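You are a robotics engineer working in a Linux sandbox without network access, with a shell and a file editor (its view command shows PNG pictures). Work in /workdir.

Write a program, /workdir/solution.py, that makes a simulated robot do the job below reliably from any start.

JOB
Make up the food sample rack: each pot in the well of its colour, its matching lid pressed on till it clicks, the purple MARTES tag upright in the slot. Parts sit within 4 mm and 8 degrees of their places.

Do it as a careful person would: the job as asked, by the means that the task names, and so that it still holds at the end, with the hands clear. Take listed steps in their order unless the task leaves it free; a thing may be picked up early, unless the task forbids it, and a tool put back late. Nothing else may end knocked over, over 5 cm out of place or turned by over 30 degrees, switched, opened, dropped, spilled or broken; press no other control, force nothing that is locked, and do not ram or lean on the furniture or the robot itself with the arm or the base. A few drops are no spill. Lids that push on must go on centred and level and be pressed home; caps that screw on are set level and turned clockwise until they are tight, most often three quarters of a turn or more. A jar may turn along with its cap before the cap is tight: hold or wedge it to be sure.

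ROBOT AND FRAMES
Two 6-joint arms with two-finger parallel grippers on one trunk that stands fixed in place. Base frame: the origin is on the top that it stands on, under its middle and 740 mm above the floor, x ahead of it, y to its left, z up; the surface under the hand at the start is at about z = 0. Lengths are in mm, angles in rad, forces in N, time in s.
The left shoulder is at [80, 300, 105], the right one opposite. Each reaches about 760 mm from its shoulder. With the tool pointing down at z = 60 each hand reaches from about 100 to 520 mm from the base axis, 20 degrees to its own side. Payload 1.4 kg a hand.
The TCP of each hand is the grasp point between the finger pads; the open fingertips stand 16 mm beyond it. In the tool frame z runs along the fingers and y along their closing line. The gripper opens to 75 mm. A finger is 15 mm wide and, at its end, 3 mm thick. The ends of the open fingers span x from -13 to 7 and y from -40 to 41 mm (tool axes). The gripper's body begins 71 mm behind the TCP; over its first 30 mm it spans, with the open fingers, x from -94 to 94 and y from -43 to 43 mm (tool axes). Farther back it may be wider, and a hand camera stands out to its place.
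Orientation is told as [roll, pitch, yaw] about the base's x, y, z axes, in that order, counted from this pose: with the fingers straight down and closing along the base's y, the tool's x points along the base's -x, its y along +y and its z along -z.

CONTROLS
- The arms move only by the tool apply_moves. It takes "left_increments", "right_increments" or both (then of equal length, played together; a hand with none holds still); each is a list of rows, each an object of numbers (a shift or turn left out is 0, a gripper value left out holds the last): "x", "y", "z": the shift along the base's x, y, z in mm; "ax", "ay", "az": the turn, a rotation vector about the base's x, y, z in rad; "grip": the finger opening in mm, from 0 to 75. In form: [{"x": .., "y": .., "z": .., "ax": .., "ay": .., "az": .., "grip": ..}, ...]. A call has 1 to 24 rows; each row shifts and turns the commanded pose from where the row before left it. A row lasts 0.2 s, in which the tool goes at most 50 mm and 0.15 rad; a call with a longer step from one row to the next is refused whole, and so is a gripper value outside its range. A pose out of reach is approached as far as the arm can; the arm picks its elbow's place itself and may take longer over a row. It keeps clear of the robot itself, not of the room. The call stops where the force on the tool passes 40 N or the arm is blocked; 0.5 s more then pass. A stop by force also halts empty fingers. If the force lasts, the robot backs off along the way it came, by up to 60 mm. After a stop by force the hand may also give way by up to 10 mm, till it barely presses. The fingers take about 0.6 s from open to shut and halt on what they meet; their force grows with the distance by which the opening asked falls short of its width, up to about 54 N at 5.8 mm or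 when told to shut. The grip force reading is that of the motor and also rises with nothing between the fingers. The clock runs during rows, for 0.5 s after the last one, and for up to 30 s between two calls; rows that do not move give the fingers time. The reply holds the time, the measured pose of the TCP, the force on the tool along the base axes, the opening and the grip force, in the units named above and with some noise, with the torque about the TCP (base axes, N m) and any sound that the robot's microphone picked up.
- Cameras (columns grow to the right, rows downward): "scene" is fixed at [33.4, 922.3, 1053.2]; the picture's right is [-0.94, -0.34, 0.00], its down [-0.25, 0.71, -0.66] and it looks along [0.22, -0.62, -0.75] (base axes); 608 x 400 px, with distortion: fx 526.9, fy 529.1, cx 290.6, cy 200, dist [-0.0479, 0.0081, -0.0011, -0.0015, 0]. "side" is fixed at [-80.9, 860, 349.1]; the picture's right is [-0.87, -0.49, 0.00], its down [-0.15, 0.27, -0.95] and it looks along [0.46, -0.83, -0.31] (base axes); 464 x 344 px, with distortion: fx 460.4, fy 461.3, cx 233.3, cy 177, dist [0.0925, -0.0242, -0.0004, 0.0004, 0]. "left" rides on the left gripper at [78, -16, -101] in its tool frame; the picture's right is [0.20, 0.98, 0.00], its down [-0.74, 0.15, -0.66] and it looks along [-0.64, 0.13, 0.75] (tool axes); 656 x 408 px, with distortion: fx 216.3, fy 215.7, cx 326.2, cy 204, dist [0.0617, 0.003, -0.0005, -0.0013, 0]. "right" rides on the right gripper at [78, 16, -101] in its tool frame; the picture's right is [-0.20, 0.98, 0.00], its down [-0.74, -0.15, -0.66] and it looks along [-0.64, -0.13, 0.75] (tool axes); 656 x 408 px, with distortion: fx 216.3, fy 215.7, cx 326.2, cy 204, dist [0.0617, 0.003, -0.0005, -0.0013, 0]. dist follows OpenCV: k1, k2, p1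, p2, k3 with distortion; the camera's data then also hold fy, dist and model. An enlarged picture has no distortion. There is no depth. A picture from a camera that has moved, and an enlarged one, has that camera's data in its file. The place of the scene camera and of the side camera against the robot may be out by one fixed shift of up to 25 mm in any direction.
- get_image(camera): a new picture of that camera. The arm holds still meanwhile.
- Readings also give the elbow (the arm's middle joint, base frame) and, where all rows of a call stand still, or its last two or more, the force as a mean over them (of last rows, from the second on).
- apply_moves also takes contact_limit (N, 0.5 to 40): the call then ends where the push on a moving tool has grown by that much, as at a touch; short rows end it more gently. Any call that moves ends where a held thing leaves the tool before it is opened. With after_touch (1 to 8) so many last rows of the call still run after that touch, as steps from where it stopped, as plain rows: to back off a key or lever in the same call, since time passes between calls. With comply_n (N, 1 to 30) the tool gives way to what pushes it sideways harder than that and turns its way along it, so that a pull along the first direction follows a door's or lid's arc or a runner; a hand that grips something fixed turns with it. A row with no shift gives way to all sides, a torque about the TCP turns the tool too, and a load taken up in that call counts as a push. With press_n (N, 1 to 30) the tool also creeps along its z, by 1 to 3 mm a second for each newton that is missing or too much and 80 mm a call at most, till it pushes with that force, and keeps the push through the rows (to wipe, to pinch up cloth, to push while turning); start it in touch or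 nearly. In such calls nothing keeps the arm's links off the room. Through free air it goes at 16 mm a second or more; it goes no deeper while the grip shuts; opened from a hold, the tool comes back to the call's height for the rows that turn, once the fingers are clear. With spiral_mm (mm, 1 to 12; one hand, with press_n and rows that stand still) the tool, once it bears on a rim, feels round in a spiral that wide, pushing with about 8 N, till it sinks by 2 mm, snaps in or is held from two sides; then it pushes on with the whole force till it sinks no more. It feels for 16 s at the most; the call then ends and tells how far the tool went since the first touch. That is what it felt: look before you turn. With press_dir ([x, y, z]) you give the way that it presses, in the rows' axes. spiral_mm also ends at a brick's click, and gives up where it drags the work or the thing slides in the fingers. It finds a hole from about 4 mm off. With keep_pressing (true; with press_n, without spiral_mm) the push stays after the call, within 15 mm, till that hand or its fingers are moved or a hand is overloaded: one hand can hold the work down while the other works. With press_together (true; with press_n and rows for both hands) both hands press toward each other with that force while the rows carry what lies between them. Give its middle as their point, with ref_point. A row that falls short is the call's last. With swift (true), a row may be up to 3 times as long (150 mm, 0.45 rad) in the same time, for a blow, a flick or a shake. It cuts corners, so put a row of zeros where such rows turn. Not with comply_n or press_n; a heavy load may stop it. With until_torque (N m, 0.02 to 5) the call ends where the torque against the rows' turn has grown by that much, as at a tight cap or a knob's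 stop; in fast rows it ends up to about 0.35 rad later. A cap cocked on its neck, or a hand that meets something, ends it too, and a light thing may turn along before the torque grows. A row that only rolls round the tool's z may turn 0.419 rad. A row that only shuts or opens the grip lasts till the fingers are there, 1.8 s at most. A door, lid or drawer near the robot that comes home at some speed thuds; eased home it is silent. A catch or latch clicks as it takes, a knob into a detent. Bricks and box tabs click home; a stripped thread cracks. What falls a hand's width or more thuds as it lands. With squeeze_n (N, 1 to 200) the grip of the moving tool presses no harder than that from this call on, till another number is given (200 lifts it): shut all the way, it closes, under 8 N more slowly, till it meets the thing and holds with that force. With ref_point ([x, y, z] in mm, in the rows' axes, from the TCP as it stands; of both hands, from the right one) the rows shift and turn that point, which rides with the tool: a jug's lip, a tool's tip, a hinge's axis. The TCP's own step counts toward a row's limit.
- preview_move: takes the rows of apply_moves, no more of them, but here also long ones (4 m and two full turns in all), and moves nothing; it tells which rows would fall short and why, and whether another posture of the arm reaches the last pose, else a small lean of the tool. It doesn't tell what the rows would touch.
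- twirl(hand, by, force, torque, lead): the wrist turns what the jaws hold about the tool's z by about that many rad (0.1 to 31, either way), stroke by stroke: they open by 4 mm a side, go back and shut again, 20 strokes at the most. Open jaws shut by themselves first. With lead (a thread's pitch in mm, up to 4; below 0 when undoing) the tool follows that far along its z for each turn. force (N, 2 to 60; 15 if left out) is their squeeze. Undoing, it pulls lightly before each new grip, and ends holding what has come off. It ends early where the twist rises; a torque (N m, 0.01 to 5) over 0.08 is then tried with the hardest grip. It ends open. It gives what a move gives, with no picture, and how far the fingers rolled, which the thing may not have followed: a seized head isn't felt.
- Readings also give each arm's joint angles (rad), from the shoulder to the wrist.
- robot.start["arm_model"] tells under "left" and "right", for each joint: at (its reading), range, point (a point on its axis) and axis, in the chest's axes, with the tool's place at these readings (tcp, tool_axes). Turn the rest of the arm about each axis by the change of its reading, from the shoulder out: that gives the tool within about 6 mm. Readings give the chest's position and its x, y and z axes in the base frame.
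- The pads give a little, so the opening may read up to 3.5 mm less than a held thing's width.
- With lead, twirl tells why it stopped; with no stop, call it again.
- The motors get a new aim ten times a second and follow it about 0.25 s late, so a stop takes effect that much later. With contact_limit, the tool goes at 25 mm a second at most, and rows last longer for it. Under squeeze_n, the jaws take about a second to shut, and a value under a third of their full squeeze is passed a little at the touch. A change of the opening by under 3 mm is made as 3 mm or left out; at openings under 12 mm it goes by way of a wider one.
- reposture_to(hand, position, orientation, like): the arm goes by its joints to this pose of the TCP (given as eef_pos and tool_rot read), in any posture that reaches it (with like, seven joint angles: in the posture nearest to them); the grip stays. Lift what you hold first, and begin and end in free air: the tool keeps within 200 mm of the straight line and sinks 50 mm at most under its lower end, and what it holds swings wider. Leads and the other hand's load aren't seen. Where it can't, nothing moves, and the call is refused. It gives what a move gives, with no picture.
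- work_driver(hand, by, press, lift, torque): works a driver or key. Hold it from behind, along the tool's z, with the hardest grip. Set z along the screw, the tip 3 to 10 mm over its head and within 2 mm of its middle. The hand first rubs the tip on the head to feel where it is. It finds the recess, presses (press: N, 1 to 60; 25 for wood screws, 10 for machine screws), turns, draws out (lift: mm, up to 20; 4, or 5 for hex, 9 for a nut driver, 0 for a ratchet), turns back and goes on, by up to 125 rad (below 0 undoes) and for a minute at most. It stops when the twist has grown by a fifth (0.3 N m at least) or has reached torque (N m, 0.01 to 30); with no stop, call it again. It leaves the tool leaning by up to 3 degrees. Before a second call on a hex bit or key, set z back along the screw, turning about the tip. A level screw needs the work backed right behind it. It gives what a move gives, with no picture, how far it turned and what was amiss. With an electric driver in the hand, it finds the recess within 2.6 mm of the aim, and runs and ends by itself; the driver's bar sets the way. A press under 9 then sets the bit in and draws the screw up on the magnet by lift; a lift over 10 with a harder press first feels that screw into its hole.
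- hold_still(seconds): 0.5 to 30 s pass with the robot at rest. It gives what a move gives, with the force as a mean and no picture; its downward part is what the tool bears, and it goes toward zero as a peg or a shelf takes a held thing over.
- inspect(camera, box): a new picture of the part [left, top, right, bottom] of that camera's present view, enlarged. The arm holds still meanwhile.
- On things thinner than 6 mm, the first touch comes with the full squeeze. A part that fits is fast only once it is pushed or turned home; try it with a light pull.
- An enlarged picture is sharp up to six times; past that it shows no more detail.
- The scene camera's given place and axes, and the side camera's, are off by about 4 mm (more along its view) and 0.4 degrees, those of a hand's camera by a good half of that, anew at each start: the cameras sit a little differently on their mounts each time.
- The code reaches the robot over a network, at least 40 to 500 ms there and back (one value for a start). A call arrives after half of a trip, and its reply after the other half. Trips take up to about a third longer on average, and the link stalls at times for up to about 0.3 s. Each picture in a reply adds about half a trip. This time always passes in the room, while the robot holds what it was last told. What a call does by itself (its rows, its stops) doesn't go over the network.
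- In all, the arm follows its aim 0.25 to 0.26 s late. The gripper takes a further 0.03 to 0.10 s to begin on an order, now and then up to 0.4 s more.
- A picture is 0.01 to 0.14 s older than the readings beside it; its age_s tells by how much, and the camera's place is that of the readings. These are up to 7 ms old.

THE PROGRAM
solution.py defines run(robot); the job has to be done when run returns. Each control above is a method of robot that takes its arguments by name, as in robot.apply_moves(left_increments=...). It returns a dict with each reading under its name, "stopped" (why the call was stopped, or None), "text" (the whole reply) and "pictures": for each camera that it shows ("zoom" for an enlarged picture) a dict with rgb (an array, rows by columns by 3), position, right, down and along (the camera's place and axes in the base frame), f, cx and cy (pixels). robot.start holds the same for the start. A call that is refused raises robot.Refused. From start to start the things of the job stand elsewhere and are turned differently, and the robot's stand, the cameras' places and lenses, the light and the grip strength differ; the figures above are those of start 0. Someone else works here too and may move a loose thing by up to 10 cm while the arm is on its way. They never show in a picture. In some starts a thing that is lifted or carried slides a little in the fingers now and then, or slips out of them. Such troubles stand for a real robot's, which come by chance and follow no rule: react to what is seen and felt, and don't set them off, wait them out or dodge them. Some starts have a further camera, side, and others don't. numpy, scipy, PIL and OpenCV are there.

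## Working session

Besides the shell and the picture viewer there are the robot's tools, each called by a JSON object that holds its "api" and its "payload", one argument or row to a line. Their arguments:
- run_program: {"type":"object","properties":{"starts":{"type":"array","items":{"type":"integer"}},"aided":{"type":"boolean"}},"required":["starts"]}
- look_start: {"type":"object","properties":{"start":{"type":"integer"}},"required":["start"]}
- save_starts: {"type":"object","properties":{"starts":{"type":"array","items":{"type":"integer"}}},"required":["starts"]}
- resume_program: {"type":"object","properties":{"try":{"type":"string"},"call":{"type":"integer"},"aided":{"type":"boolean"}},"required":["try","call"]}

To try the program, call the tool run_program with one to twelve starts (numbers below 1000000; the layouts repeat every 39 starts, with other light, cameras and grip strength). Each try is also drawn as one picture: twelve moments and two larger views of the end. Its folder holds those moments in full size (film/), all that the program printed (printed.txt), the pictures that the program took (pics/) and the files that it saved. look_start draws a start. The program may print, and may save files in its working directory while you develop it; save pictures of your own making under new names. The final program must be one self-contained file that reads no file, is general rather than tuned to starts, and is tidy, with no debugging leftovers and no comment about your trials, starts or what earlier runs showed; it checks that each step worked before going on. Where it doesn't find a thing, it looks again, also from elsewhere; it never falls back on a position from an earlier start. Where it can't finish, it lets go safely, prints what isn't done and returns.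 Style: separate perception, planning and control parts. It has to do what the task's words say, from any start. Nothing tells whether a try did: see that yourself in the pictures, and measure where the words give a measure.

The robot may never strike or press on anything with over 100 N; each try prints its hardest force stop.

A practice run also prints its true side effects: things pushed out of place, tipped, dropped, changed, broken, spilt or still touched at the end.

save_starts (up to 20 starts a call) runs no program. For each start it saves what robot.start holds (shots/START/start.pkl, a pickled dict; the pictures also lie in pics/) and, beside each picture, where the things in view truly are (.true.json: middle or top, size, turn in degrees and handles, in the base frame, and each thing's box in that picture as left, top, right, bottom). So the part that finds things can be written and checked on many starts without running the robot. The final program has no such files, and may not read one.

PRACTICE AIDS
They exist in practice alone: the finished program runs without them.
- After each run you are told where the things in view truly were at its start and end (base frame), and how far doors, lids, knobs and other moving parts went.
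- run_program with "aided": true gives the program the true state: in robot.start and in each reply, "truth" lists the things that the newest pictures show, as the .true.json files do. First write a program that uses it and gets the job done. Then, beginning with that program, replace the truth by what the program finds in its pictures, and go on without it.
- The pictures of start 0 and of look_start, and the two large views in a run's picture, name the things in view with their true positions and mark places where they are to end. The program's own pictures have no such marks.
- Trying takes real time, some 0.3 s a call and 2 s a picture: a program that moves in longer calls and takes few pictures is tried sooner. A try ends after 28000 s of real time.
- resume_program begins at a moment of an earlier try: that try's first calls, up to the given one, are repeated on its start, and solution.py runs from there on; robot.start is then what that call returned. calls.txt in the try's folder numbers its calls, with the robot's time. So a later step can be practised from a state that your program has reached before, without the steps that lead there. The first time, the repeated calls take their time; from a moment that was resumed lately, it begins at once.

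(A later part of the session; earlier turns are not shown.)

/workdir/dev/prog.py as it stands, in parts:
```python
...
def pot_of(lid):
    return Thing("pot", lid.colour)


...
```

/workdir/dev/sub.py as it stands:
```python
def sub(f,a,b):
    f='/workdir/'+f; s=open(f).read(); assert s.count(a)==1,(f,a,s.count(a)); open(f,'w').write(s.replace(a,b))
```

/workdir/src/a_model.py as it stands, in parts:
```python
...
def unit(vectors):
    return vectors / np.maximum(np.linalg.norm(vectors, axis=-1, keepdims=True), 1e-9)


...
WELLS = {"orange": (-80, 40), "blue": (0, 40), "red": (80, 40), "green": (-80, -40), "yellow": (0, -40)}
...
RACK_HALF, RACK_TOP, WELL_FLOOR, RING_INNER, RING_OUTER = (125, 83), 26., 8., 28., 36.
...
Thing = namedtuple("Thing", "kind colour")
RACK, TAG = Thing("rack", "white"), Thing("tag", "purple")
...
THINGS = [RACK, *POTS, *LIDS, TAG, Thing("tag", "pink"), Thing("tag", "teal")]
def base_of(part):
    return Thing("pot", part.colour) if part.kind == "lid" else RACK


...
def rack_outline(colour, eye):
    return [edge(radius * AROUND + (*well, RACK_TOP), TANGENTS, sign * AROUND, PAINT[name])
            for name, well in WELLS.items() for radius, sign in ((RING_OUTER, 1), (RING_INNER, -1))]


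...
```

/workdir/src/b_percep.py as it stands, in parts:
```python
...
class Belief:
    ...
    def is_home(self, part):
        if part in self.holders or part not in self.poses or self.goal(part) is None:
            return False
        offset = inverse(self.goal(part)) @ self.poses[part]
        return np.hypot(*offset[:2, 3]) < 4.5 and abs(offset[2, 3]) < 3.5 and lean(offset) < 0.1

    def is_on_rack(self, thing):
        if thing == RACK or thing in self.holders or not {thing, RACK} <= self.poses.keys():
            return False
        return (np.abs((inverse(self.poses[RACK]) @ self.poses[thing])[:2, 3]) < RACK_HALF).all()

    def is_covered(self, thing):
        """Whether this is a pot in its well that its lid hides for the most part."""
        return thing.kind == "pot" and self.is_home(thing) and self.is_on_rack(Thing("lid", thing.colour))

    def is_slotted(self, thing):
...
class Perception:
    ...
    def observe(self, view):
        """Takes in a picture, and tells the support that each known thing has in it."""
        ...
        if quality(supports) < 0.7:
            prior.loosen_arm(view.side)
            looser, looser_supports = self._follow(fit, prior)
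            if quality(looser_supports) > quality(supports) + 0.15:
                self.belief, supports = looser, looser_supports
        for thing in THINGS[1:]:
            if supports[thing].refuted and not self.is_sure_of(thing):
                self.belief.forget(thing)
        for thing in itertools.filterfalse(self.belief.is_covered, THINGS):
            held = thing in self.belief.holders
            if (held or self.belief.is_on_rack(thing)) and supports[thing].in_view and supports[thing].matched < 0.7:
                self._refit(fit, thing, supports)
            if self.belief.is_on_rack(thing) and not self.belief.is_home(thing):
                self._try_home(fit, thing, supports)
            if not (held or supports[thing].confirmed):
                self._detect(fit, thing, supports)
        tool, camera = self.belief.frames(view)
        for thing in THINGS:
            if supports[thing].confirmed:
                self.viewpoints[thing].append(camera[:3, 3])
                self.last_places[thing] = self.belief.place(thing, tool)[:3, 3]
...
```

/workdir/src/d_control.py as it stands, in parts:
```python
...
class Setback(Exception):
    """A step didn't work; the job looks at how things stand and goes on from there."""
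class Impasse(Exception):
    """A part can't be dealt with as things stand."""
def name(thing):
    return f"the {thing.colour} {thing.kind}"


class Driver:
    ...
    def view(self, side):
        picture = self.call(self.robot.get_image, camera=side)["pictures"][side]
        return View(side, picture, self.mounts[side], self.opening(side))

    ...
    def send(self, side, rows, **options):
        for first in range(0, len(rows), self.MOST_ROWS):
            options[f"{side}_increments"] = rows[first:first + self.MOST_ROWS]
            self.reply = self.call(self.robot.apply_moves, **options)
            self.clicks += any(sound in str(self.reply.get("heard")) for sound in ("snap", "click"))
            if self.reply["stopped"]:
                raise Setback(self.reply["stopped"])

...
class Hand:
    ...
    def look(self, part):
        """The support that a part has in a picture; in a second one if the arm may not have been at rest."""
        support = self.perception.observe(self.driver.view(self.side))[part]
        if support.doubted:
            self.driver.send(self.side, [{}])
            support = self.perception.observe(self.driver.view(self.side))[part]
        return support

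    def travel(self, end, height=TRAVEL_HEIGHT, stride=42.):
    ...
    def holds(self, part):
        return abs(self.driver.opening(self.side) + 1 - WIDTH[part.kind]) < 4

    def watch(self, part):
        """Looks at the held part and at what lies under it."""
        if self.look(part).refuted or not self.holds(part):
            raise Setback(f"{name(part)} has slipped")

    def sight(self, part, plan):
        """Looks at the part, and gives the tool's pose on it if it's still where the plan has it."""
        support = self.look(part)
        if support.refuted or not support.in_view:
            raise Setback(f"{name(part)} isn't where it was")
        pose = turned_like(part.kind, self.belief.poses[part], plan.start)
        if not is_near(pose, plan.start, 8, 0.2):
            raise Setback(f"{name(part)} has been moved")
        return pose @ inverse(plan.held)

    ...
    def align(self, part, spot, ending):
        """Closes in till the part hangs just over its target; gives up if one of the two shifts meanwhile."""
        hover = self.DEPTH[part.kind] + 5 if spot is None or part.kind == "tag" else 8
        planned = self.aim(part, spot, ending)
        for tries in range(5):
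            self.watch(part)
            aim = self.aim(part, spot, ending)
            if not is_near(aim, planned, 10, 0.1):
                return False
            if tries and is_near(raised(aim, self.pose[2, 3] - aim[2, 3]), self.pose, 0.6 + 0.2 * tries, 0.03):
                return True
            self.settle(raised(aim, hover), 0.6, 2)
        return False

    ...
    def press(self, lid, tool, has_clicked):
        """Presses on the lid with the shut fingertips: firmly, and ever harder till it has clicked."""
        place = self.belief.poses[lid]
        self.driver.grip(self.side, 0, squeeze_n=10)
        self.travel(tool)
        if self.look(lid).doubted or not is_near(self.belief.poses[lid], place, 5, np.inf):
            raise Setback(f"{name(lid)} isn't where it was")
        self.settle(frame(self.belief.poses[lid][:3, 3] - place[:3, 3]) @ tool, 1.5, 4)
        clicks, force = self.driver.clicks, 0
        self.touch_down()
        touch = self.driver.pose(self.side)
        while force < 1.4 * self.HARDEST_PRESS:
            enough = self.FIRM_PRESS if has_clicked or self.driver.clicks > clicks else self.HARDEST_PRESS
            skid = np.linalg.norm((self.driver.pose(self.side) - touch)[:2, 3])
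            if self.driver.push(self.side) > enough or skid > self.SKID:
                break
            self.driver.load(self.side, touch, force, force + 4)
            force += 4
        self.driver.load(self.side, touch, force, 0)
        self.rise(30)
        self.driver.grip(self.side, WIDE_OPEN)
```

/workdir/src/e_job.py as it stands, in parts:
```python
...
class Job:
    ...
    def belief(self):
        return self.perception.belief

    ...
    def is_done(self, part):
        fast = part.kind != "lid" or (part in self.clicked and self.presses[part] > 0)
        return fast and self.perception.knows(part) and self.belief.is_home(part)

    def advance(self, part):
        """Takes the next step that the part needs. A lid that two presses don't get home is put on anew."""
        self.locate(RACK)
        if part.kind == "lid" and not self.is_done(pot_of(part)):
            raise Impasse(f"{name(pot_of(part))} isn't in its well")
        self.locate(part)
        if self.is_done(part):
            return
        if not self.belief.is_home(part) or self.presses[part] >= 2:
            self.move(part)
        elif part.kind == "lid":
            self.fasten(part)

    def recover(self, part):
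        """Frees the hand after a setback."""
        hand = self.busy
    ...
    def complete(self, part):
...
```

```bash
cd /workdir/dev; cat sub.py; cat > ed.py <<'EOF'
from sub import sub
sub('src/e_job.py','''        if part.kind == "lid" and not self.is_done(pot_of(part)):
            raise Impasse(f"{name(pot_of(part))} isn't in its well")
''','''        if part.kind == "lid":
            self.complete(base_of(part))
            if not self.is_done(base_of(part)):
                raise Impasse(f"{name(base_of(part))} isn't in its well")
''')
sub('src/b_percep.py','''        for thing in itertools.filterfalse(self.belief.is_covered, THINGS):
            held = thing in self.belief.holders
''','''        for thing in itertools.filterfalse(self.belief.is_covered, THINGS):
            if thing in map(base_of, self.belief.holders) and thing != RACK:
                continue
            held = thing in self.belief.holders
''')
EOF
grep -n "is_covered" ../src/*.py; cat tail.py; cat tilt.py; cat t2.py
```

```text
def sub(f,a,b):
    f='/workdir/'+f; s=open(f).read(); assert s.count(a)==1,(f,a,s.count(a)); open(f,'w').write(s.replace(a,b))
../src/b_percep.py:187:    def is_covered(self, thing):
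../src/b_percep.py:425:        for thing in itertools.filterfalse(self.belief.is_covered, THINGS):


# ---------------- dev only
import sys as _sys, os as _os, pickle as _pk, time as _time
_sys.path.insert(0,'/workdir/dev')
import dbg as _dbg
np.set_printoptions(precision=1,suppress=True,linewidth=200)
class _Self:
    def __getattr__(s,k): return globals()[k]
_P=_Self()
class _Rob:
    def __init__(s,r): s._r=r; s.start=r.start; s.Refused=r.Refused; s.n=0; s.truth=r.start.get('truth'); _pk.dump(('start',{},{a:b for a,b in r.start.items() if a not in('pictures','text')}),open('calls.pkl','wb'))
    def note(s,T):
        s.truth=T; old=s.__dict__.setdefault('seen',[])
        for t in T:
            key=(t['name'],tuple(t['centre']),t['tilt'])
            if not any(k[0]==key[0] and np.abs(np.subtract(k[1],key[1])).max()<1.5 and abs(k[2]-key[2])<2 for k in old):
                old.append(key)
                if s.n>40: print('    TRUTH',t['name'],t['centre'],'yaw',t['yaw'],'tilt',t['tilt'])
    def __getattr__(s,k):
        f=getattr(s._r,k)
        def g(**kw):
            o=f(**kw); s.n+=1
            if k!='get_image':
                with open('calls.pkl','ab') as fh: _pk.dump((k,copy.deepcopy(kw),{a:b for a,b in o.items() if a not in('pictures','text')}),fh)
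            if o.get('truth'): s.note(o['truth'])
            if k=='apply_moves':
                for h in SIDES:
                    R=kw.get(h+'_increments')
                    if R:
                        d=np.array([[r.get(c,0) for c in'xyz'] for r in R]).sum(0); gr=[r['grip'] for r in R if 'grip' in r]
                        ex={a:b for a,b in o.items() if not a.startswith(('left_','right_','chest')) and 'joints allow' not in a and not a.startswith('stop') and a not in('text','pictures','truth','time','stopped')}
                        print(f"  #{s.n} t{o['time']:.0f} {h[0]} n{len(R)} d{d} {gr or ''} { {a:b for a,b in kw.items() if 'incr' not in a} or ''} -> {np.array(o[h+'_eef_pos'])} F{np.array(o[h+'_ft_force'])} w{o[h+'_grip_width']} g{o[h+'_grasp_force']} {o['stopped'] or ''} {ex or ''}")
            elif k=='preview_move':
                print(f'  #{s.n} preview',[v[:150] for a,v in o.items() if 'short' in a])
            return o
        return g
_obs=Perception.observe; _cnt=[0]; _LOG=[]
def _observe(self,view):
    before=(self.belief.shifted(),); t0=_time.time()
    s=_obs(self,view); i=_cnt[0]; _cnt[0]+=1; b=self.belief
    _os.makedirs('ov',exist_ok=True); cv2.imwrite(f'ov/{i:03d}.jpg',_dbg.draw(_P,view,b,s),[1,88])
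    v=copy.copy(view); v.rgb=v.rgb.astype(np.float16); v.hsv=None
    _pk.dump(dict(view=v.__dict__,belief=(before[0].errors,{tuple(k):x for k,x in before[0].poses.items()},{tuple(k):x for k,x in before[0].holders.items()},before[0].covariance.astype(np.float64))),open(f'ov/{i:03d}.pkl','wb'))
    held=''.join(f" HELD {b.poses[t][:3,3]} {np.degrees(turn_vector((b.frames(view)[0]@b.poses[t])[:3,:3]@turn(-heading((b.frames(view)[0]@b.poses[t])[:3,0])*Z)))[:2]}" for t in b.holders)
    print(f' v{i}',view.side[0],' '.join(f"{t.kind[0]}{t.colour[:2]}:{x.matched*100:.0f}{'' if x.confirmed else '!'}" for t,x in s.items() if x.in_view),held,'play',np.round(np.degrees(b.errors[view.side][PLAY])*100).astype(int))
    return s
Perception.observe=_observe
def _start(robot):
    _sys.stdout=open('log.txt','w',buffering=1); return _Rob(robot)
_adv=Job.advance
def _advance(self,part):
    print('=====',name(part)); _adv(self,part)
    if part in self.belief.poses: print('rel goal',(inverse(self.belief.goal(part))@self.belief.poses[part])[:3,3],round(np.degrees(lean(self.belief.poses[part])),1))
Job.advance=_advance
def run(robot):
    import traceback
    try: Job(_start(robot)).run()
    except Exception: traceback.print_exc(file=_sys.stdout); raise

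# ---- dev only: prefer the extreme leans
_moves=Planner.moves; _pick=Hand.pick; _want={}
def _tilt(plan): return np.degrees(np.arctan2(inverse(plan.held)[0,2],-inverse(plan.held)[2,2]))
def _m(self,part,start,end):
    w=_want.setdefault(part,(52,-40,-32)[len(_want)%3])
    return sorted(_moves(self,part,start,end),key=lambda p:abs(round(_tilt(p))-w))
Planner.moves=_m
def _p(self,part,plan): print('TILT',name(part),round(_tilt(plan))); return _pick(self,part,plan)
Hand.pick=_p
import sys,pickle,time,json; sys.path.insert(0,'/workdir/dev')
from load import load; P=load(); import numpy as np,dbg
def world(st):
    truth=json.load(open(f'/workdir/shots/{st}/pics/000_scene.true.json'))['things']
    import glob
    for f in glob.glob(f'/workdir/shots/{st}/pics/*.true.json'):
        for t in json.load(open(f))['things']:
            if not any(t['centre']==u['centre'] and t['name']==u['name'] for u in truth): truth.append(t)
    per=P.Perception(); b=per.belief; cols=list(P.WELLS); np.random.default_rng(st).shuffle(cols)
    for t in truth:
        n=t['name'].split(); T=P.frame((*t['centre'][:2],6 if n[-1]=='tag' else 0),P.turn(np.radians(t['yaw']+90*(n[-1]=='tag'))*P.Z))
        if t['name']=='sample rack': th=P.RACK
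        elif t['name']=='sample lid': th=P.Thing('lid',cols.pop())
        elif n[-1]=='sample': th=P.Thing('pot',dbg.FOODN[n[0]])
        elif n[-1]=='tag': th=P.Thing('tag',{'tuesday':'purple','thursday':'pink','monday':'teal'}[n[0]])
        else: continue
        b.put(th,T,[1]*6)
    return per
if __name__=='__main__':
  for st in eval(sys.argv[1]):
    per=world(st); pl=P.Planner(per); b=per.belief; out=[]; t0=time.time()
    for th in [*P.POTS,*P.LIDS,P.TAG]:
        s=''
        if th not in b.poses: out.append('-'); continue
        for k in range(3):
            plan=next(pl.plans(th),[None])[0]
            if plan is None: s+='NONE'; break
            a,c=[np.degrees(P.to_polar(plan.side,x)) for x in(plan.start@P.inverse(plan.held),plan.end@P.inverse(plan.held))]
            s+=f'{plan.side[0]}{-a[4]:.0f}/{a[3]:.0f}/{c[3]:.0f}'
            b.put(th,plan.end,[1]*6)
            if plan.end[2,3]>1: break
            s+='>'
        out.append(s)
    print(st,f'{time.time()-t0:.0f}s',' '.join(out),flush=True)
```

```bash
cd /workdir/dev; cat > ed.py <<'EOF'
from sub import sub
sub('src/e_job.py','''        if part.kind == "lid" and not self.is_done(pot_of(part)):
            raise Impasse(f"{name(pot_of(part))} isn't in its well")
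''','''        if part.kind == "lid":
            self.complete(base_of(part))
            if not self.is_done(base_of(part)):
                raise Impasse(f"{name(base_of(part))} isn't in its well")
''')
sub('src/b_percep.py','''        """Whether this is a pot in its well that its lid hides for the most part."""
        return thing.kind == "pot" and self.is_home(thing) and self.is_on_rack(Thing("lid", thing.colour))
''','''        """Whether this is a pot in its well that its lid may hide for the most part."""
        lid = Thing("lid", thing.colour)
        return thing.kind == "pot" and self.is_home(thing) and (lid in self.holders or self.is_on_rack(lid))
''')
sub('src/d_control.py','''        """The support that a part has in a picture; in a second one if the arm may not have been at rest."""
        support = self.perception.observe(self.driver.view(self.side))[part]
        if support.doubted:
            self.driver.send(self.side, [{}])
            support = self.perception.observe(self.driver.view(self.side))[part]
        return support
''','''        """The supports that things have in a picture; in a second one, at rest, if there is doubt about the part."""
        supports = self.perception.observe(self.driver.view(self.side))
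        if supports[part].doubted:
            self.driver.send(self.side, [{}])
            supports = self.perception.observe(self.driver.view(self.side))
        return supports
''')
sub('src/d_control.py','''    def watch(self, part):
        """Looks at the held part and at what lies under it."""
        if self.look(part).refuted or not self.holds(part):
            raise Setback(f"{name(part)} has slipped")
''','''    def watch(self, part, spot):
        """Looks at the held part and at what it is to go on."""
        supports = self.look(part)
        if supports[part].refuted or not self.holds(part):
            raise Setback(f"{name(part)} has slipped")
        if spot is None and supports[base_of(part)].refuted:
            self.perception.unchecked.add(base_of(part))
            raise Setback(f"{name(base_of(part))} isn't where it was")
''')
sub('src/d_control.py','''        support = self.look(part)
''','''        support = self.look(part)[part]
''')
sub('src/d_control.py','''            self.watch(part)
''','''            self.watch(part, spot)
''')
sub('src/d_control.py','''if self.look(lid).doubted or''','''if self.look(lid)[lid].doubted or''')
sub('src/a_model.py','''            for name, well in WELLS.items() for radius, sign in ((RING_OUTER, 1), (RING_INNER, -1))]
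''','''            for name, well in WELLS.items() if unit(eye - (*well, RACK_TOP))[2] > 0.2
            for radius, sign in ((RING_OUTER, 1), (RING_INNER, -1))]
''')
EOF
python3 ed.py; cd ..; awk 'length>120' src/*.py; cat src/*.py > solution.py; python3 -m pyflakes solution.py 2>&1 | head; grep -n "pot_of" src/*.py dev/*.py | grep -v "^dev/prog\|solution_" | head; cd dev; cat load.py; cat t23.py; cat t4.py | head -40
```

```text
python3.13: No module named pyflakes
dev/ed.py:2:sub('src/e_job.py','''        if part.kind == "lid" and not self.is_done(pot_of(part)):
dev/ed.py:3:            raise Impasse(f"{name(pot_of(part))} isn't in its well")
import sys,types,glob,os
def load():
    src=''.join(open(f).read() for f in sorted(glob.glob('/workdir/src/*.py')))
    t=f'/workdir/dev/prog.{os.getpid()}'; open(t,'w').write(src); os.replace(t,'/workdir/dev/prog.py')
    sys.path.insert(0,'/workdir/dev'); import prog; return prog
from rp import *
def bel(run,i):
    d=pickle.load(open(f'/workdir/runs/{run}/ov/{i:03d}.pkl','rb'))
    b=P.Belief(); e,p,h,c=d['belief']; b.errors=e; b.poses={P.Thing(*k):x for k,x in p.items()}; b.holders={P.Thing(*k):x for k,x in h.items()}
    return b
for d in sorted(sum([glob.glob('/workdir/runs/'+g) for g in sys.argv[1].split(',')],[])):
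    run=os.path.basename(d); n=len(glob.glob(d+'/ov/*.pkl')); prev=None
    for i in range(16,n):
        b=bel(run,i)
        if prev:
            for t in P.PLACES:
                if prev.is_home(t) and not b.is_home(t) and t not in b.holders:
                    o=P.inverse(b.goal(t))@b.poses[t] if t in b.poses and b.goal(t) is not None else None
                    print(run,'view',i-1,t.kind,t.colour,None if o is None else (o[:3,3],round(np.degrees(P.lean(o)))))
        prev=b
from rp import *
verbose=len(sys.argv)>2
for d in sorted(sum([glob.glob('/workdir/runs/'+g) for g in sys.argv[1].split(',')],[])):
    run=os.path.basename(d); st=int(run.split('start')[1]); t0=time.time()
    per=P.Perception(); obs=per.observe; bad=[]
    def o(v):
        s=obs(v); bad.extend(t for t in s if s[t].doubted)
        if verbose: print('  ',v.i,v.side,line(s))
        return s
    per.observe=o; V=[get(run,i)[0] for i in range(16)]
    for i,v in enumerate(V): v.i=i
    per.survey(V); E=dbg.errors(P,per.belief,truth(st))
    w=sorted(E,key=lambda t:-np.linalg.norm(E[t]))[:2]
    print(run,f'{time.time()-t0:.0f}s unsure',[t.kind[0]+t.colour[:2] for t in P.THINGS if not per.is_sure_of(t)],'doubts',len(bad),'worst',*[f'{t.kind[0]}{t.colour[:2]}{E[t]}' for t in w],flush=True)
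```

```bash
cd /workdir/dev; nproc; (for r in "range(0,10)" "range(10,20)" "range(20,30)" "range(30,39)"; do timeout 550 python3 t2.py "$r" > /tmp/t2_${r:6:2}.txt 2>&1 & done; wait); cat /tmp/t2_*.txt | cut -c1-200 | grep -c .; grep -h "NONE\|>\|Error" /tmp/t2_*.txt | cut -c1-200
```

```text
2
39
```

```bash
cd /workdir/dev; (timeout 570 python3 t4.py '024_start13*' > /tmp/a.txt 2>&1 & timeout 570 python3 t4.py '024_start14*,027*' > /tmp/b.txt 2>&1; wait); cut -c1-170 /tmp/a.txt /tmp/b.txt; cat mk.sh sum.sh
```

```text
024_start133 4s unsure [] doubts 1 worst lor[-4.4 -1.5 -0.5] pye[ 3.1 -2.   0.1]
024_start134 5s unsure [] doubts 0 worst lbl[-1.8 -0.6 -0.3] lor[-1.8 -0.1  0. ]
024_start135 4s unsure [] doubts 0 worst lgr[-3.6 -3.8  0.1] lre[-3.9 -2.5  0.1]
024_start136 5s unsure ['lbl'] doubts 1 worst lgr[ 1.1 -1.5 -0.7] pre[ 1.3  0.8 -0.2]
024_start137 5s unsure [] doubts 1 worst lye[-1.4 -4.1 -0.6] lbl[-3.3 -2.1 -0.4]
024_start138 5s unsure [] doubts 0 worst lre[-1.9 -2.6 -0.5] pye[ 2.9 -0.6 -0.1]
024_start139 5s unsure [] doubts 1 worst lye[-0.5 -2.4 -1.4] lbl[-1.7 -1.9 -1.1]
024_start140 6s unsure [] doubts 1 worst lbl[ 2.6 -2.2 -1.4] lye[ 0.4 -3.4 -1.1]
024_start142 5s unsure [] doubts 1 worst lgr[ 3.2  0.4 -0.8] por[-0.1  3.1  0.3]
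024_start143 4s unsure [] doubts 1 worst lre[-0.8 -2.  -0.4] pye[1.3 0.5 0. ]
024_start144 6s unsure [] doubts 1 worst pye[-1.6  2.9  0.2] pgr[-2.7  2.  -0.1]
024_start145 6s unsure [] doubts 1 worst lre[-3.4 -0.7 -0.3] lgr[-2.8 -1.6 -0.2]
027_start133 5s unsure [] doubts 1 worst lor[-4.3 -1.7 -0.5] pye[ 3.2 -2.4  0.2]
027_start146 5s unsure [] doubts 1 worst tte[ 0.2  1.1 -0.4] pbl[-0.2  1.1 -0.2]
027_start147 5s unsure [] doubts 2 worst lgr[ 1.5  0.3 -0.7] pbl[-0.3  1.3  0.3]
#!/bin/bash
# mk.sh file... : solution = src + dev tail + given files
cd /workdir; cat src/*.py dev/tail.py "$@" > solution.py; python3 -c "import ast;ast.parse(open('solution.py').read())"
#!/bin/bash
# sum.sh RUNPREFIX : events per start
for d in $(ls -d /workdir/runs/$1_start* | sort -V); do f=$d/log.txt; [ -f $f ] || f=$d/printed.txt
echo "--- $(basename $d): snaps $(grep -c "'snap'" $f) $(grep -E "^Setback|^Put off|^Not done|made up|Traceback|Error" $f | sed -E 's/; the commanded.*//; s/Setback: //' | cut -c1-110 | uniq -c | sed -E 's/^ +1 //; s/^ +//' | tr '\n' '|')"
grep -h "TRUTH" $f | awk '$NF>4' | head -${2:-4}; done
```

```bash
cd /workdir; cp -r src dev/src_028; dev/mk.sh
```

```text
(no output)
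```

{"api": "run_program", "payload": {
  "starts": [133,142,149,150,151,152,153,154,155,156,157,158],
  "aided": true
}}

```text
start 133: the program ran to its end; ended at 584 s after 359 calls; force stops 0; side effects: none; picture: runs/028_start133/film.png
truly, at the start (base frame, mm): sample rack middle [216.0, -114.0, 22.0], turned -94.0 degrees; lentil sample middle [471.0, 90.0, 29.0], turned 3.0 degrees; fish sample middle [213.0, 240.0, 29.0], turned -151.0 degrees; meat sample middle [519.0, -362.0, 29.0], turned 118.0 degrees; spinach sample middle [310.0, 164.0, 29.0], turned 16.0 degrees; custard sample middle [508.0, 174.0, 29.0], turned 43.0 degrees; tuesday tag middle [500.0, -235.0, 32.0], turned -90.0 degrees; sample lid middle [204.0, -590.0, 7.0], turned -30.0 degrees; sample lid middle [397.0, -397.0, 7.0], turned 119.0 degrees; sample lid middle [136.0, -450.0, 7.0], turned 5.0 degrees; sample lid middle [370.0, -205.0, 7.0], turned 43.0 degrees; sample lid middle [274.0, -436.0, 7.0], turned -69.0 degrees; thursday tag middle [500.0, -150.0, 32.0], turned -90.0 degrees; tag holder middle [500.0, -150.0, 12.0], turned -90.0 degrees; monday tag middle [500.0, -65.0, 32.0], turned -90.0 degrees; steel pan middle [730.0, 380.0, 33.0], turned -87.0 degrees
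truly, at the end (base frame, mm): sample rack middle [216.0, -114.0, 22.0], turned -94.0 degrees; lentil sample middle [261.0, -35.0, 37.0], turned -29.0 degrees; fish sample middle [255.0, -115.0, 37.0], turned 135.0 degrees; meat sample middle [250.0, -196.0, 37.0], turned 152.0 degrees; spinach sample middle [181.0, -30.0, 37.0], turned -40.0 degrees; custard sample middle [177.0, -110.0, 37.0], turned -31.0 degrees; tuesday tag middle [171.0, -191.0, 52.0], turned -94.0 degrees; sample lid middle [261.0, -35.0, 62.0], turned 70.0 degrees; sample lid middle [255.0, -115.0, 62.0], turned 176.0 degrees; sample lid middle [250.0, -196.0, 62.0], turned 107.0 degrees; sample lid middle [181.0, -30.0, 62.0], turned 103.0 degrees; sample lid middle [177.0, -110.0, 62.0], turned 4.0 degrees

start 142: the program ran to its end; ended at 587 s after 390 calls; force stops 0; side effects: none; picture: runs/028_start142/film.png
truly, at the start (base frame, mm): sample rack middle [320.0, 48.0, 22.0], turned -167.0 degrees; lentil sample middle [578.0, 367.0, 29.0], turned -74.0 degrees; fish sample middle [198.0, 267.0, 29.0], turned 101.0 degrees; meat sample middle [450.0, 208.0, 29.0], turned 92.0 degrees; spinach sample middle [361.0, 240.0, 29.0], turned 72.0 degrees; custard sample middle [550.0, 275.0, 29.0], turned -164.0 degrees; tuesday tag middle [534.0, -35.0, 32.0], turned -86.0 degrees; sample lid middle [121.0, -70.0, 7.0], turned -132.0 degrees; sample lid middle [347.0, -201.0, 7.0], turned 38.0 degrees; sample lid middle [194.0, -220.0, 7.0], turned 37.0 degrees; sample lid middle [504.0, -257.0, 7.0], turned 20.0 degrees; sample lid middle [525.0, -136.0, 7.0], turned 37.0 degrees; monday tag middle [523.0, 134.0, 32.0], turned -86.0 degrees; thursday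 tag middle [528.0, 49.0, 32.0], turned -86.0 degrees; tag holder middle [528.0, 49.0, 12.0], turned -86.0 degrees; leaflet middle [700.0, -58.0, 133.0], turned -95.0 degrees
truly, at the end (base frame, mm): sample rack middle [320.0, 48.0, 22.0], turned -167.0 degrees; lentil sample middle [407.0, 26.0, 37.0], turned -119.0 degrees; fish sample middle [330.0, 9.0, 37.0], turned 53.0 degrees; meat sample middle [250.0, -9.0, 37.0], turned 18.0 degrees; spinach sample middle [389.0, 104.0, 37.0], turned 50.0 degrees; custard sample middle [311.0, 86.0, 37.0], turned 160.0 degrees; tuesday tag middle [233.0, 70.0, 52.0], turned 12.0 degrees; sample lid middle [407.0, 26.0, 63.0], turned -73.0 degrees; sample lid middle [330.0, 9.0, 62.0], turned 83.0 degrees; sample lid middle [250.0, -9.0, 62.0], turned 94.0 degrees; sample lid middle [389.0, 104.0, 62.0], turned 80.0 degrees; sample lid middle [311.0, 86.0, 62.0], turned 90.0 degrees

start 149: the program ran to its end; ended at 709 s after 405 calls; force stops 0; side effects: none; picture: runs/028_start149/film.png
truly, at the start (base frame, mm): sample rack middle [338.0, 43.0, 22.0], turned -88.0 degrees; lentil sample middle [498.0, 314.0, 29.0], turned -100.0 degrees; fish sample middle [157.0, 108.0, 29.0], turned -119.0 degrees; meat sample middle [337.0, 226.0, 29.0], turned 106.0 degrees; spinach sample middle [311.0, 474.0, 29.0], turned 88.0 degrees; custard sample middle [416.0, 293.0, 29.0], turned 92.0 degrees; tuesday tag middle [522.0, 11.0, 32.0], turned -95.0 degrees; sample lid middle [308.0, -195.0, 7.0], turned -144.0 degrees; sample lid middle [219.0, -285.0, 7.0], turned -13.0 degrees; sample lid middle [433.0, -271.0, 7.0], turned -179.0 degrees; sample lid middle [531.0, -112.0,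 7.0], turned 78.0 degrees; sample lid middle [451.0, -133.0, 7.0], turned 88.0 degrees; monday tag middle [535.0, 180.0, 32.0], turned -95.0 degrees; thursday tag middle [528.0, 96.0, 32.0], turned -95.0 degrees; tag holder middle [528.0, 96.0, 12.0], turned -95.0 degrees; leaflet middle [703.0, 69.0, 133.0], turned -91.0 degrees
truly, at the end (base frame, mm): sample rack middle [338.0, 43.0, 22.0], turned -88.0 degrees; lentil sample middle [374.0, 124.0, 37.0], turned -130.0 degrees; fish sample middle [377.0, 45.0, 37.0], turned -94.0 degrees; meat sample middle [381.0, -35.0, 37.0], turned 74.0 degrees; spinach sample middle [295.0, 121.0, 37.0], turned 31.0 degrees; custard sample middle [298.0, 41.0, 37.0], turned 15.0 degrees; tuesday tag middle [301.0, -39.0, 52.0], turned -88.0 degrees; sample lid middle [374.0, 124.0, 62.0], turned -117.0 degrees; sample lid middle [377.0, 45.0, 62.0], turned 43.0 degrees; sample lid middle [381.0, -35.0, 62.0], turned -129.0 degrees; sample lid middle [295.0, 121.0, 62.0], turned 117.0 degrees; sample lid middle [298.0, 41.0, 63.0], turned 135.0 degrees

start 150: the program ran to its end; ended at 574 s after 377 calls; force stops 0; side effects: none; picture: runs/028_start150/film.png
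truly, at the start (base frame, mm): sample rack middle [224.0, -93.0, 22.0], turned 173.0 degrees; lentil sample middle [296.0, 247.0, 29.0], turned 138.0 degrees; fish sample middle [572.0, 50.0, 29.0], turned -130.0 degrees; meat sample middle [405.0, -121.0, 29.0], turned 10.0 degrees; spinach sample middle [347.0, 127.0, 29.0], turned 81.0 degrees; custard sample middle [392.0, 49.0, 29.0], turned -176.0 degrees; tuesday tag middle [540.0, -241.0, 32.0], turned -93.0 degrees; sample lid middle [342.0, -257.0, 7.0], turned -4.0 degrees; sample lid middle [147.0, -380.0, 7.0], turned -147.0 degrees; sample lid middle [477.0, -339.0, 7.0], turned -54.0 degrees; sample lid middle [449.0, -460.0, 7.0], turned 46.0 degrees; sample lid middle [239.0, -383.0, 7.0], turned -116.0 degrees; thursday tag middle [544.0, -156.0, 32.0], turned -93.0 degrees; tag holder middle [544.0, -156.0, 12.0], turned -93.0 degrees; monday tag middle [549.0, -71.0, 32.0], turned -93.0 degrees; leaflet middle [700.0, -270.0, 133.0], turned -93.0 degrees
truly, at the end (base frame, mm): sample rack middle [224.0, -93.0, 22.0], turned 173.0 degrees; lentil sample middle [298.0, -142.0, 37.0], turned 88.0 degrees; fish sample middle [219.0, -133.0, 37.0], turned -172.0 degrees; meat sample middle [140.0, -125.0, 37.0], turned 67.0 degrees; spinach sample middle [307.0, -62.0, 37.0], turned 56.0 degrees; custard sample middle [228.0, -53.0, 37.0], turned 167.0 degrees; tuesday tag middle [149.0, -45.0, 52.0], turned -7.0 degrees; sample lid middle [298.0, -142.0, 62.0], turned 23.0 degrees; sample lid middle [219.0, -133.0, 62.0], turned -80.0 degrees; sample lid middle [140.0, -125.0, 62.0], turned 36.0 degrees; sample lid middle [307.0, -62.0, 62.0], turned 115.0 degrees; sample lid middle [228.0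, -53.0, 62.0], turned -46.0 degrees

start 151: the program ran to its end; ended at 670 s after 354 calls; force stops 0; side effects: none; picture: runs/028_start151/film.png
truly, at the start (base frame, mm): sample rack middle [303.0, 104.0, 22.0], turned -88.0 degrees; lentil sample middle [254.0, 351.0, 29.0], turned -95.0 degrees; fish sample middle [287.0, 433.0, 29.0], turned 102.0 degrees; meat sample middle [144.0, 488.0, 29.0], turned 167.0 degrees; spinach sample middle [399.0, 378.0, 29.0], turned 80.0 degrees; custard sample middle [358.0, 292.0, 29.0], turned 160.0 degrees; tuesday tag middle [434.0, -15.0, 32.0], turned -90.0 degrees; sample lid middle [112.0, 138.0, 7.0], turned 24.0 degrees; sample lid middle [248.0, -127.0, 7.0], turned -141.0 degrees; sample lid middle [340.0, -263.0, 7.0], turned 94.0 degrees; sample lid middle [506.0, -275.0, 7.0], turned -169.0 degrees; sample lid middle [339.0, -137.0, 7.0], turned -21.0 degrees; monday tag middle [433.0, 155.0, 32.0], turned -90.0 degrees; thursday tag middle [434.0, 70.0, 32.0], turned -90.0 degrees; tag holder middle [434.0, 70.0, 12.0], turned -90.0 degrees; leaflet middle [610.0, 108.0, 133.0], turned -94.0 degrees
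truly, at the end (base frame, mm): sample rack middle [303.0, 104.0, 22.0], turned -88.0 degrees; lentil sample middle [340.0, 185.0, 37.0], turned -136.0 degrees; fish sample middle [342.0, 105.0, 37.0], turned 32.0 degrees; meat sample middle [346.0, 25.0, 37.0], turned 50.0 degrees; spinach sample middle [260.0, 182.0, 37.0], turned 33.0 degrees; custard sample middle [263.0, 103.0, 37.0], turned 115.0 degrees; tuesday tag middle [265.0, 22.0, 52.0], turned -89.0 degrees; sample lid middle [340.0, 185.0, 62.0], turned 64.0 degrees; sample lid middle [342.0, 105.0, 62.0], turned -109.0 degrees; sample lid middle [346.0, 25.0, 62.0], turned 136.0 degrees; sample lid middle [260.0, 182.0, 62.0], turned -103.0 degrees; sample lid middle [263.0, 103.0, 62.0], turned -3.0 degrees

start 152: the program ran to its end; ended at 587 s after 351 calls; force stops 0; side effects: none; picture: runs/028_start152/film.png
truly, at the start (base frame, mm): sample rack middle [242.0, 0.0, 22.0], turned 89.0 degrees; lentil sample middle [425.0, 296.0, 29.0], turned 11.0 degrees; fish sample middle [331.0, 201.0, 29.0], turned -90.0 degrees; meat sample middle [408.0, 176.0, 29.0], turned 90.0 degrees; spinach sample middle [221.0, 290.0, 29.0], turned 162.0 degrees; custard sample middle [514.0, 182.0, 29.0], turned -168.0 degrees; tuesday tag middle [491.0, -178.0, 32.0], turned -104.0 degrees; sample lid middle [205.0, -208.0, 7.0], turned -85.0 degrees; sample lid middle [381.0, -7.0, 7.0], turned 86.0 degrees; sample lid middle [306.0, -283.0, 7.0], turned 148.0 degrees; sample lid middle [481.0, -385.0, 7.0], turned 8.0 degrees; sample lid middle [405.0, -130.0, 7.0], turned 173.0 degrees; thursday tag middle [512.0, -95.0, 32.0], turned -104.0 degrees; tag holder middle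 [512.0, -95.0, 12.0], turned -104.0 degrees; monday tag middle [533.0, -13.0, 32.0], turned -104.0 degrees; steel pan middle [730.0, 480.0, 33.0], turned -87.0 degrees
truly, at the end (base frame, mm): sample rack middle [242.0, 0.0, 22.0], turned 89.0 degrees; lentil sample middle [200.0, -80.0, 37.0], turned -59.0 degrees; fish sample middle [201.0, 0.0, 37.0], turned -136.0 degrees; meat sample middle [202.0, 80.0, 37.0], turned 51.0 degrees; spinach sample middle [280.0, -81.0, 37.0], turned 73.0 degrees; custard sample middle [281.0, -1.0, 37.0], turned 153.0 degrees; tuesday tag middle [283.0, 79.0, 52.0], turned -91.0 degrees; sample lid middle [200.0, -80.0, 62.0], turned -46.0 degrees; sample lid middle [201.0, 0.0, 62.0], turned 64.0 degrees; sample lid middle [202.0, 80.0, 62.0], turned -146.0 degrees; sample lid middle [280.0, -81.0, 62.0], turned 51.0 degrees; sample lid middle [281.0, -1.0, 63.0], turned -160.0 degrees

start 153: the program ran to its end; ended at 537 s after 371 calls; force stops 0; side effects: none; picture: runs/028_start153/film.png
truly, at the start (base frame, mm): sample rack middle [269.0, 2.0, 22.0], turned -12.0 degrees; lentil sample middle [532.0, 384.0, 29.0], turned -34.0 degrees; fish sample middle [270.0, 188.0, 29.0], turned 87.0 degrees; meat sample middle [370.0, 240.0, 29.0], turned -108.0 degrees; spinach sample middle [222.0, 295.0, 29.0], turned 22.0 degrees; custard sample middle [376.0, 371.0, 29.0], turned -137.0 degrees; tuesday tag middle [483.0, -22.0, 32.0], turned -102.0 degrees; sample lid middle [250.0, -162.0, 7.0], turned -129.0 degrees; sample lid middle [445.0, -210.0, 7.0], turned 107.0 degrees; sample lid middle [284.0, -330.0, 7.0], turned -42.0 degrees; sample lid middle [556.0, -166.0, 7.0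], turned 168.0 degrees; sample lid middle [433.0, -301.0, 7.0], turned 70.0 degrees; monday tag middle [517.0, 144.0, 32.0], turned -102.0 degrees; thursday tag middle [500.0, 61.0, 32.0], turned -102.0 degrees; tag holder middle [500.0, 61.0, 12.0], turned -102.0 degrees; leaflet middle [717.0, 74.0, 133.0], turned -91.0 degrees
truly, at the end (base frame, mm): sample rack middle [269.0, 2.0, 22.0], turned -12.0 degrees; lentil sample middle [199.0, 59.0, 37.0], turned -104.0 degrees; fish sample middle [277.0, 42.0, 37.0], turned 65.0 degrees; meat sample middle [355.0, 25.0, 37.0], turned -139.0 degrees; spinach sample middle [182.0, -20.0, 37.0], turned -59.0 degrees; custard sample middle [262.0, -37.0, 37.0], turned 153.0 degrees; tuesday tag middle [339.0, -54.0, 52.0], turned 168.0 degrees; sample lid middle [199.0, 59.0, 62.0], turned -96.0 degrees; sample lid middle [277.0, 42.0, 62.0], turned 151.0 degrees; sample lid middle [355.0, 25.0, 62.0], turned -3.0 degrees; sample lid middle [182.0, -20.0, 62.0], turned -144.0 degrees; sample lid middle [262.0, -37.0, 62.0], turned 106.0 degrees

start 154: the program ran to its end; ended at 616 s after 373 calls; force stops 0; side effects: none; picture: runs/028_start154/film.png
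truly, at the start (base frame, mm): sample rack middle [307.0, -34.0, 22.0], turned -169.0 degrees; lentil sample middle [85.0, 111.0, 29.0], turned -129.0 degrees; fish sample middle [210.0, 132.0, 29.0], turned -103.0 degrees; meat sample middle [442.0, 232.0, 29.0], turned -172.0 degrees; spinach sample middle [231.0, 301.0, 29.0], turned 75.0 degrees; custard sample middle [439.0, 324.0, 29.0], turned 14.0 degrees; tuesday tag middle [484.0, -97.0, 32.0], turned -94.0 degrees; sample lid middle [250.0, -213.0, 7.0], turned -20.0 degrees; sample lid middle [184.0, -386.0, 7.0], turned -75.0 degrees; sample lid middle [310.0, -417.0, 7.0], turned 71.0 degrees; sample lid middle [575.0, -402.0, 7.0], turned 145.0 degrees; sample lid middle [399.0, -304.0, 7.0], turned -151.0 degrees; monday tag middle [495.0, 73.0, 32.0], turned -94.0 degrees; thursday tag middle [489.0, -12.0, 32.0], turned -94.0 degrees; tag holder middle [489.0, -12.0, 12.0], turned -94.0 degrees; leaflet middle [653.0, -70.0, 133.0], turned -92.0 degrees
truly, at the end (base frame, mm): sample rack middle [307.0, -34.0, 22.0], turned -169.0 degrees; lentil sample middle [393.0, -59.0, 37.0], turned 166.0 degrees; fish sample middle [316.0, -74.0, 37.0], turned -131.0 degrees; meat sample middle [236.0, -88.0, 37.0], turned 131.0 degrees; spinach sample middle [379.0, 19.0, 37.0], turned 19.0 degrees; custard sample middle [301.0, 5.0, 37.0], turned -24.0 degrees; tuesday tag middle [222.0, -10.0, 52.0], turned 11.0 degrees; sample lid middle [393.0, -59.0, 62.0], turned -3.0 degrees; sample lid middle [316.0, -74.0, 62.0], turned 32.0 degrees; sample lid middle [236.0, -88.0, 62.0], turned 146.0 degrees; sample lid middle [379.0, 19.0, 62.0], turned -144.0 degrees; sample lid middle [301.0, 5.0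, 62.0], turned -115.0 degrees

start 155: the program ran to its end; ended at 584 s after 384 calls; force stops 0; side effects: none; picture: runs/028_start155/film.png
truly, at the start (base frame, mm): sample rack middle [326.0, 204.0, 22.0], turned 1.0 degrees; lentil sample middle [342.0, 419.0, 29.0], turned -54.0 degrees; fish sample middle [410.0, 598.0, 29.0], turned 93.0 degrees; meat sample middle [476.0, 476.0, 29.0], turned 175.0 degrees; spinach sample middle [234.0, 396.0, 29.0], turned 180.0 degrees; custard sample middle [189.0, 596.0, 29.0], turned -41.0 degrees; tuesday tag middle [508.0, 106.0, 32.0], turned -94.0 degrees; sample lid middle [233.0, -131.0, 7.0], turned -179.0 degrees; sample lid middle [308.0, 31.0, 7.0], turned -140.0 degrees; sample lid middle [81.0, 118.0, 7.0], turned -95.0 degrees; sample lid middle [448.0, -8.0, 7.0], turned -68.0 degrees; sample lid middle [498.0, -122.0, 7.0], turned -112.0 degrees; monday tag middle [521.0, 276.0, 32.0], turned -94.0 degrees; thursday tag middle [515.0, 191.0, 32.0], turned -94.0 degrees; tag holder middle [515.0, 191.0, 12.0], turned -94.0 degrees; leaflet middle [690.0, 235.0, 133.0], turned -82.0 degrees
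truly, at the end (base frame, mm): sample rack middle [326.0, 204.0, 22.0], turned 1.0 degrees; lentil sample middle [244.0, 243.0, 37.0], turned -94.0 degrees; fish sample middle [325.0, 243.0, 37.0], turned 41.0 degrees; meat sample middle [405.0, 244.0, 37.0], turned 143.0 degrees; spinach sample middle [246.0, 163.0, 37.0], turned 116.0 degrees; custard sample middle [327.0, 164.0, 37.0], turned -147.0 degrees; tuesday tag middle [406.0, 165.0, 52.0], turned -179.0 degrees; sample lid middle [244.0, 243.0, 63.0], turned -129.0 degrees; sample lid middle [325.0, 243.0, 62.0], turned -106.0 degrees; sample lid middle [405.0, 244.0, 62.0], turned -53.0 degrees; sample lid middle [246.0, 163.0, 63.0], turned -36.0 degrees; sample lid middle [327.0, 164.0, 62.0], turned -89.0 degrees; monday tag middle [521.0, 276.0, 32.0], turned -94.0 degrees

start 156: the program ran to its end; ended at 625 s after 356 calls; force stops 0; side effects: none; picture: runs/028_start156/film.png
truly, at the start (base frame, mm): sample rack middle [294.0, 60.0, 22.0], turned 16.0 degrees; lentil sample middle [220.0, 469.0, 29.0], turned -5.0 degrees; fish sample middle [301.0, 245.0, 29.0], turned -63.0 degrees; meat sample middle [405.0, 291.0, 29.0], turned 163.0 degrees; spinach sample middle [495.0, 335.0, 29.0], turned -18.0 degrees; custard sample middle [181.0, 258.0, 29.0], turned 94.0 degrees; tuesday tag middle [519.0, -50.0, 32.0], turned -84.0 degrees; sample lid middle [303.0, -136.0, 7.0], turned 17.0 degrees; sample lid middle [447.0, -151.0, 7.0], turned 150.0 degrees; sample lid middle [358.0, -226.0, 7.0], turned 96.0 degrees; sample lid middle [517.0, -276.0, 7.0], turned -42.0 degrees; sample lid middle [188.0, -195.0, 7.0], turned 145.0 degrees; monday tag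 middle [502.0, 119.0, 32.0], turned -84.0 degrees; thursday tag middle [511.0, 35.0, 32.0], turned -84.0 degrees; tag holder middle [511.0, 35.0, 12.0], turned -84.0 degrees; pot box middle [730.0, -480.0, 65.0], turned -98.0 degrees
truly, at the end (base frame, mm): sample rack middle [294.0, 60.0, 22.0], turned 16.0 degrees; lentil sample middle [206.0, 77.0, 37.0], turned -107.0 degrees; fish sample middle [283.0, 100.0, 37.0], turned -92.0 degrees; meat sample middle [359.0, 121.0, 37.0], turned 134.0 degrees; spinach sample middle [228.0, 0.0, 37.0], turned -82.0 degrees; custard sample middle [305.0, 22.0, 37.0], turned 49.0 degrees; tuesday tag middle [383.0, 44.0, 52.0], turned 16.0 degrees; sample lid middle [206.0, 77.0, 62.0], turned 52.0 degrees; sample lid middle [283.0, 100.0, 62.0], turned -172.0 degrees; sample lid middle [359.0, 121.0, 62.0], turned 136.0 degrees; sample lid middle [228.0, 0.0, 62.0], turned 15.0 degrees; sample lid middle [305.0, 22.0, 62.0], turned 175.0 degrees

start 157: the program ran to its end; ended at 599 s after 411 calls; force stops 0; side effects: none; picture: runs/028_start157/film.png
truly, at the start (base frame, mm): sample rack middle [356.0, 51.0, 22.0], turned -94.0 degrees; lentil sample middle [432.0, 389.0, 29.0], turned 178.0 degrees; fish sample middle [283.0, 381.0, 29.0], turned 171.0 degrees; meat sample middle [234.0, 251.0, 29.0], turned -14.0 degrees; spinach sample middle [195.0, 26.0, 29.0], turned -161.0 degrees; custard sample middle [596.0, 316.0, 29.0], turned 14.0 degrees; tuesday tag middle [492.0, 25.0, 32.0], turned -88.0 degrees; sample lid middle [201.0, -164.0, 7.0], turned 145.0 degrees; sample lid middle [297.0, -198.0, 7.0], turned 112.0 degrees; sample lid middle [392.0, -187.0,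 7.0], turned -54.0 degrees; sample lid middle [528.0, -253.0, 7.0], turned 123.0 degrees; sample lid middle [261.0, -303.0, 7.0], turned 24.0 degrees; monday tag middle [486.0, 195.0, 32.0], turned -88.0 degrees; thursday tag middle [489.0, 110.0, 32.0], turned -88.0 degrees; tag holder middle [489.0, 110.0, 12.0], turned -88.0 degrees; leaflet middle [667.0, 40.0, 133.0], turned -98.0 degrees
truly, at the end (base frame, mm): sample rack middle [356.0, 51.0, 22.0], turned -94.0 degrees; lentil sample middle [402.0, 128.0, 37.0], turned 139.0 degrees; fish sample middle [395.0, 49.0, 37.0], turned 116.0 degrees; meat sample middle [389.0, -32.0, 37.0], turned -58.0 degrees; spinach sample middle [321.0, 133.0, 37.0], turned -131.0 degrees; custard sample middle [315.0, 54.0, 37.0], turned -46.0 degrees; tuesday tag middle [310.0, -26.0, 52.0], turned -94.0 degrees; sample lid middle [402.0, 128.0, 62.0], turned -169.0 degrees; sample lid middle [395.0, 49.0, 62.0], turned 135.0 degrees; sample lid middle [389.0, -32.0, 62.0], turned -33.0 degrees; sample lid middle [321.0, 133.0, 62.0], turned 177.0 degrees; sample lid middle [315.0, 54.0, 62.0], turned 81.0 degrees

start 158: the program ran to its end; ended at 627 s after 391 calls; force stops 0; side effects: none; picture: runs/028_start158/film.png
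truly, at the start (base frame, mm): sample rack middle [348.0, 95.0, 22.0], turned -90.0 degrees; lentil sample middle [348.0, 321.0, 29.0], turned 105.0 degrees; fish sample middle [346.0, 461.0, 29.0], turned -141.0 degrees; meat sample middle [223.0, 334.0, 29.0], turned 157.0 degrees; spinach sample middle [470.0, 342.0, 29.0], turned 121.0 degrees; custard sample middle [485.0, 232.0, 29.0], turned -176.0 degrees; tuesday tag middle [502.0, -141.0, 32.0], turned -87.0 degrees; sample lid middle [192.0, 117.0, 7.0], turned -176.0 degrees; sample lid middle [335.0, -313.0, 7.0], turned 21.0 degrees; sample lid middle [564.0, -244.0, 7.0], turned 14.0 degrees; sample lid middle [397.0, -212.0, 7.0], turned 110.0 degrees; sample lid middle [193.0, -102.0, 7.0], turned 26.0 degrees; thursday tag middle [498.0, -56.0, 32.0], turned -87.0 degrees; tag holder middle [498.0, -56.0, 12.0], turned -87.0 degrees; monday tag middle [494.0, 29.0, 32.0], turned -87.0 degrees; leaflet middle [701.0, 149.0, 133.0], turned -94.0 degrees
truly, at the end (base frame, mm): sample rack middle [348.0, 95.0, 22.0], turned -90.0 degrees; lentil sample middle [389.0, 174.0, 37.0], turned 79.0 degrees; fish sample middle [388.0, 95.0, 37.0], turned 157.0 degrees; meat sample middle [388.0, 14.0, 37.0], turned 73.0 degrees; spinach sample middle [309.0, 174.0, 37.0], turned 88.0 degrees; custard sample middle [309.0, 96.0, 37.0], turned 153.0 degrees; tuesday tag middle [308.0, 15.0, 52.0], turned -91.0 degrees; sample lid middle [389.0, 174.0, 62.0], turned -143.0 degrees; sample lid middle [388.0, 95.0, 62.0], turned 75.0 degrees; sample lid middle [388.0, 14.0, 62.0], turned 67.0 degrees; sample lid middle [309.0, 174.0, 62.0], turned 158.0 degrees; sample lid middle [309.0, 96.0, 62.0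], turned 59.0 degrees
```

```bash
cd /workdir; cat src/*.py > solution.py; dev/sum.sh 028; cd dev; python3 t23.py '028*'
```

```text
--- 028_start133: snaps 5 The rack is made up.|
--- 028_start142: snaps 5 The rack is made up.|
--- 028_start149: snaps 5 the orange lid has been moved.|The rack is made up.|
--- 028_start150: snaps 5 The rack is made up.|
--- 028_start151: snaps 5 The rack is made up.|
--- 028_start152: snaps 5 The rack is made up.|
--- 028_start153: snaps 5 The rack is made up.|
--- 028_start154: snaps 5 the yellow lid has been moved.|The rack is made up.|
--- 028_start155: snaps 5 The rack is made up.|
--- 028_start156: snaps 5 The rack is made up.|
--- 028_start157: snaps 5 The rack is made up.|
--- 028_start158: snaps 5 The rack is made up.|
028_start150 view 93 tag purple (array([-0.6, -0.2, -3.6]), 2)
```

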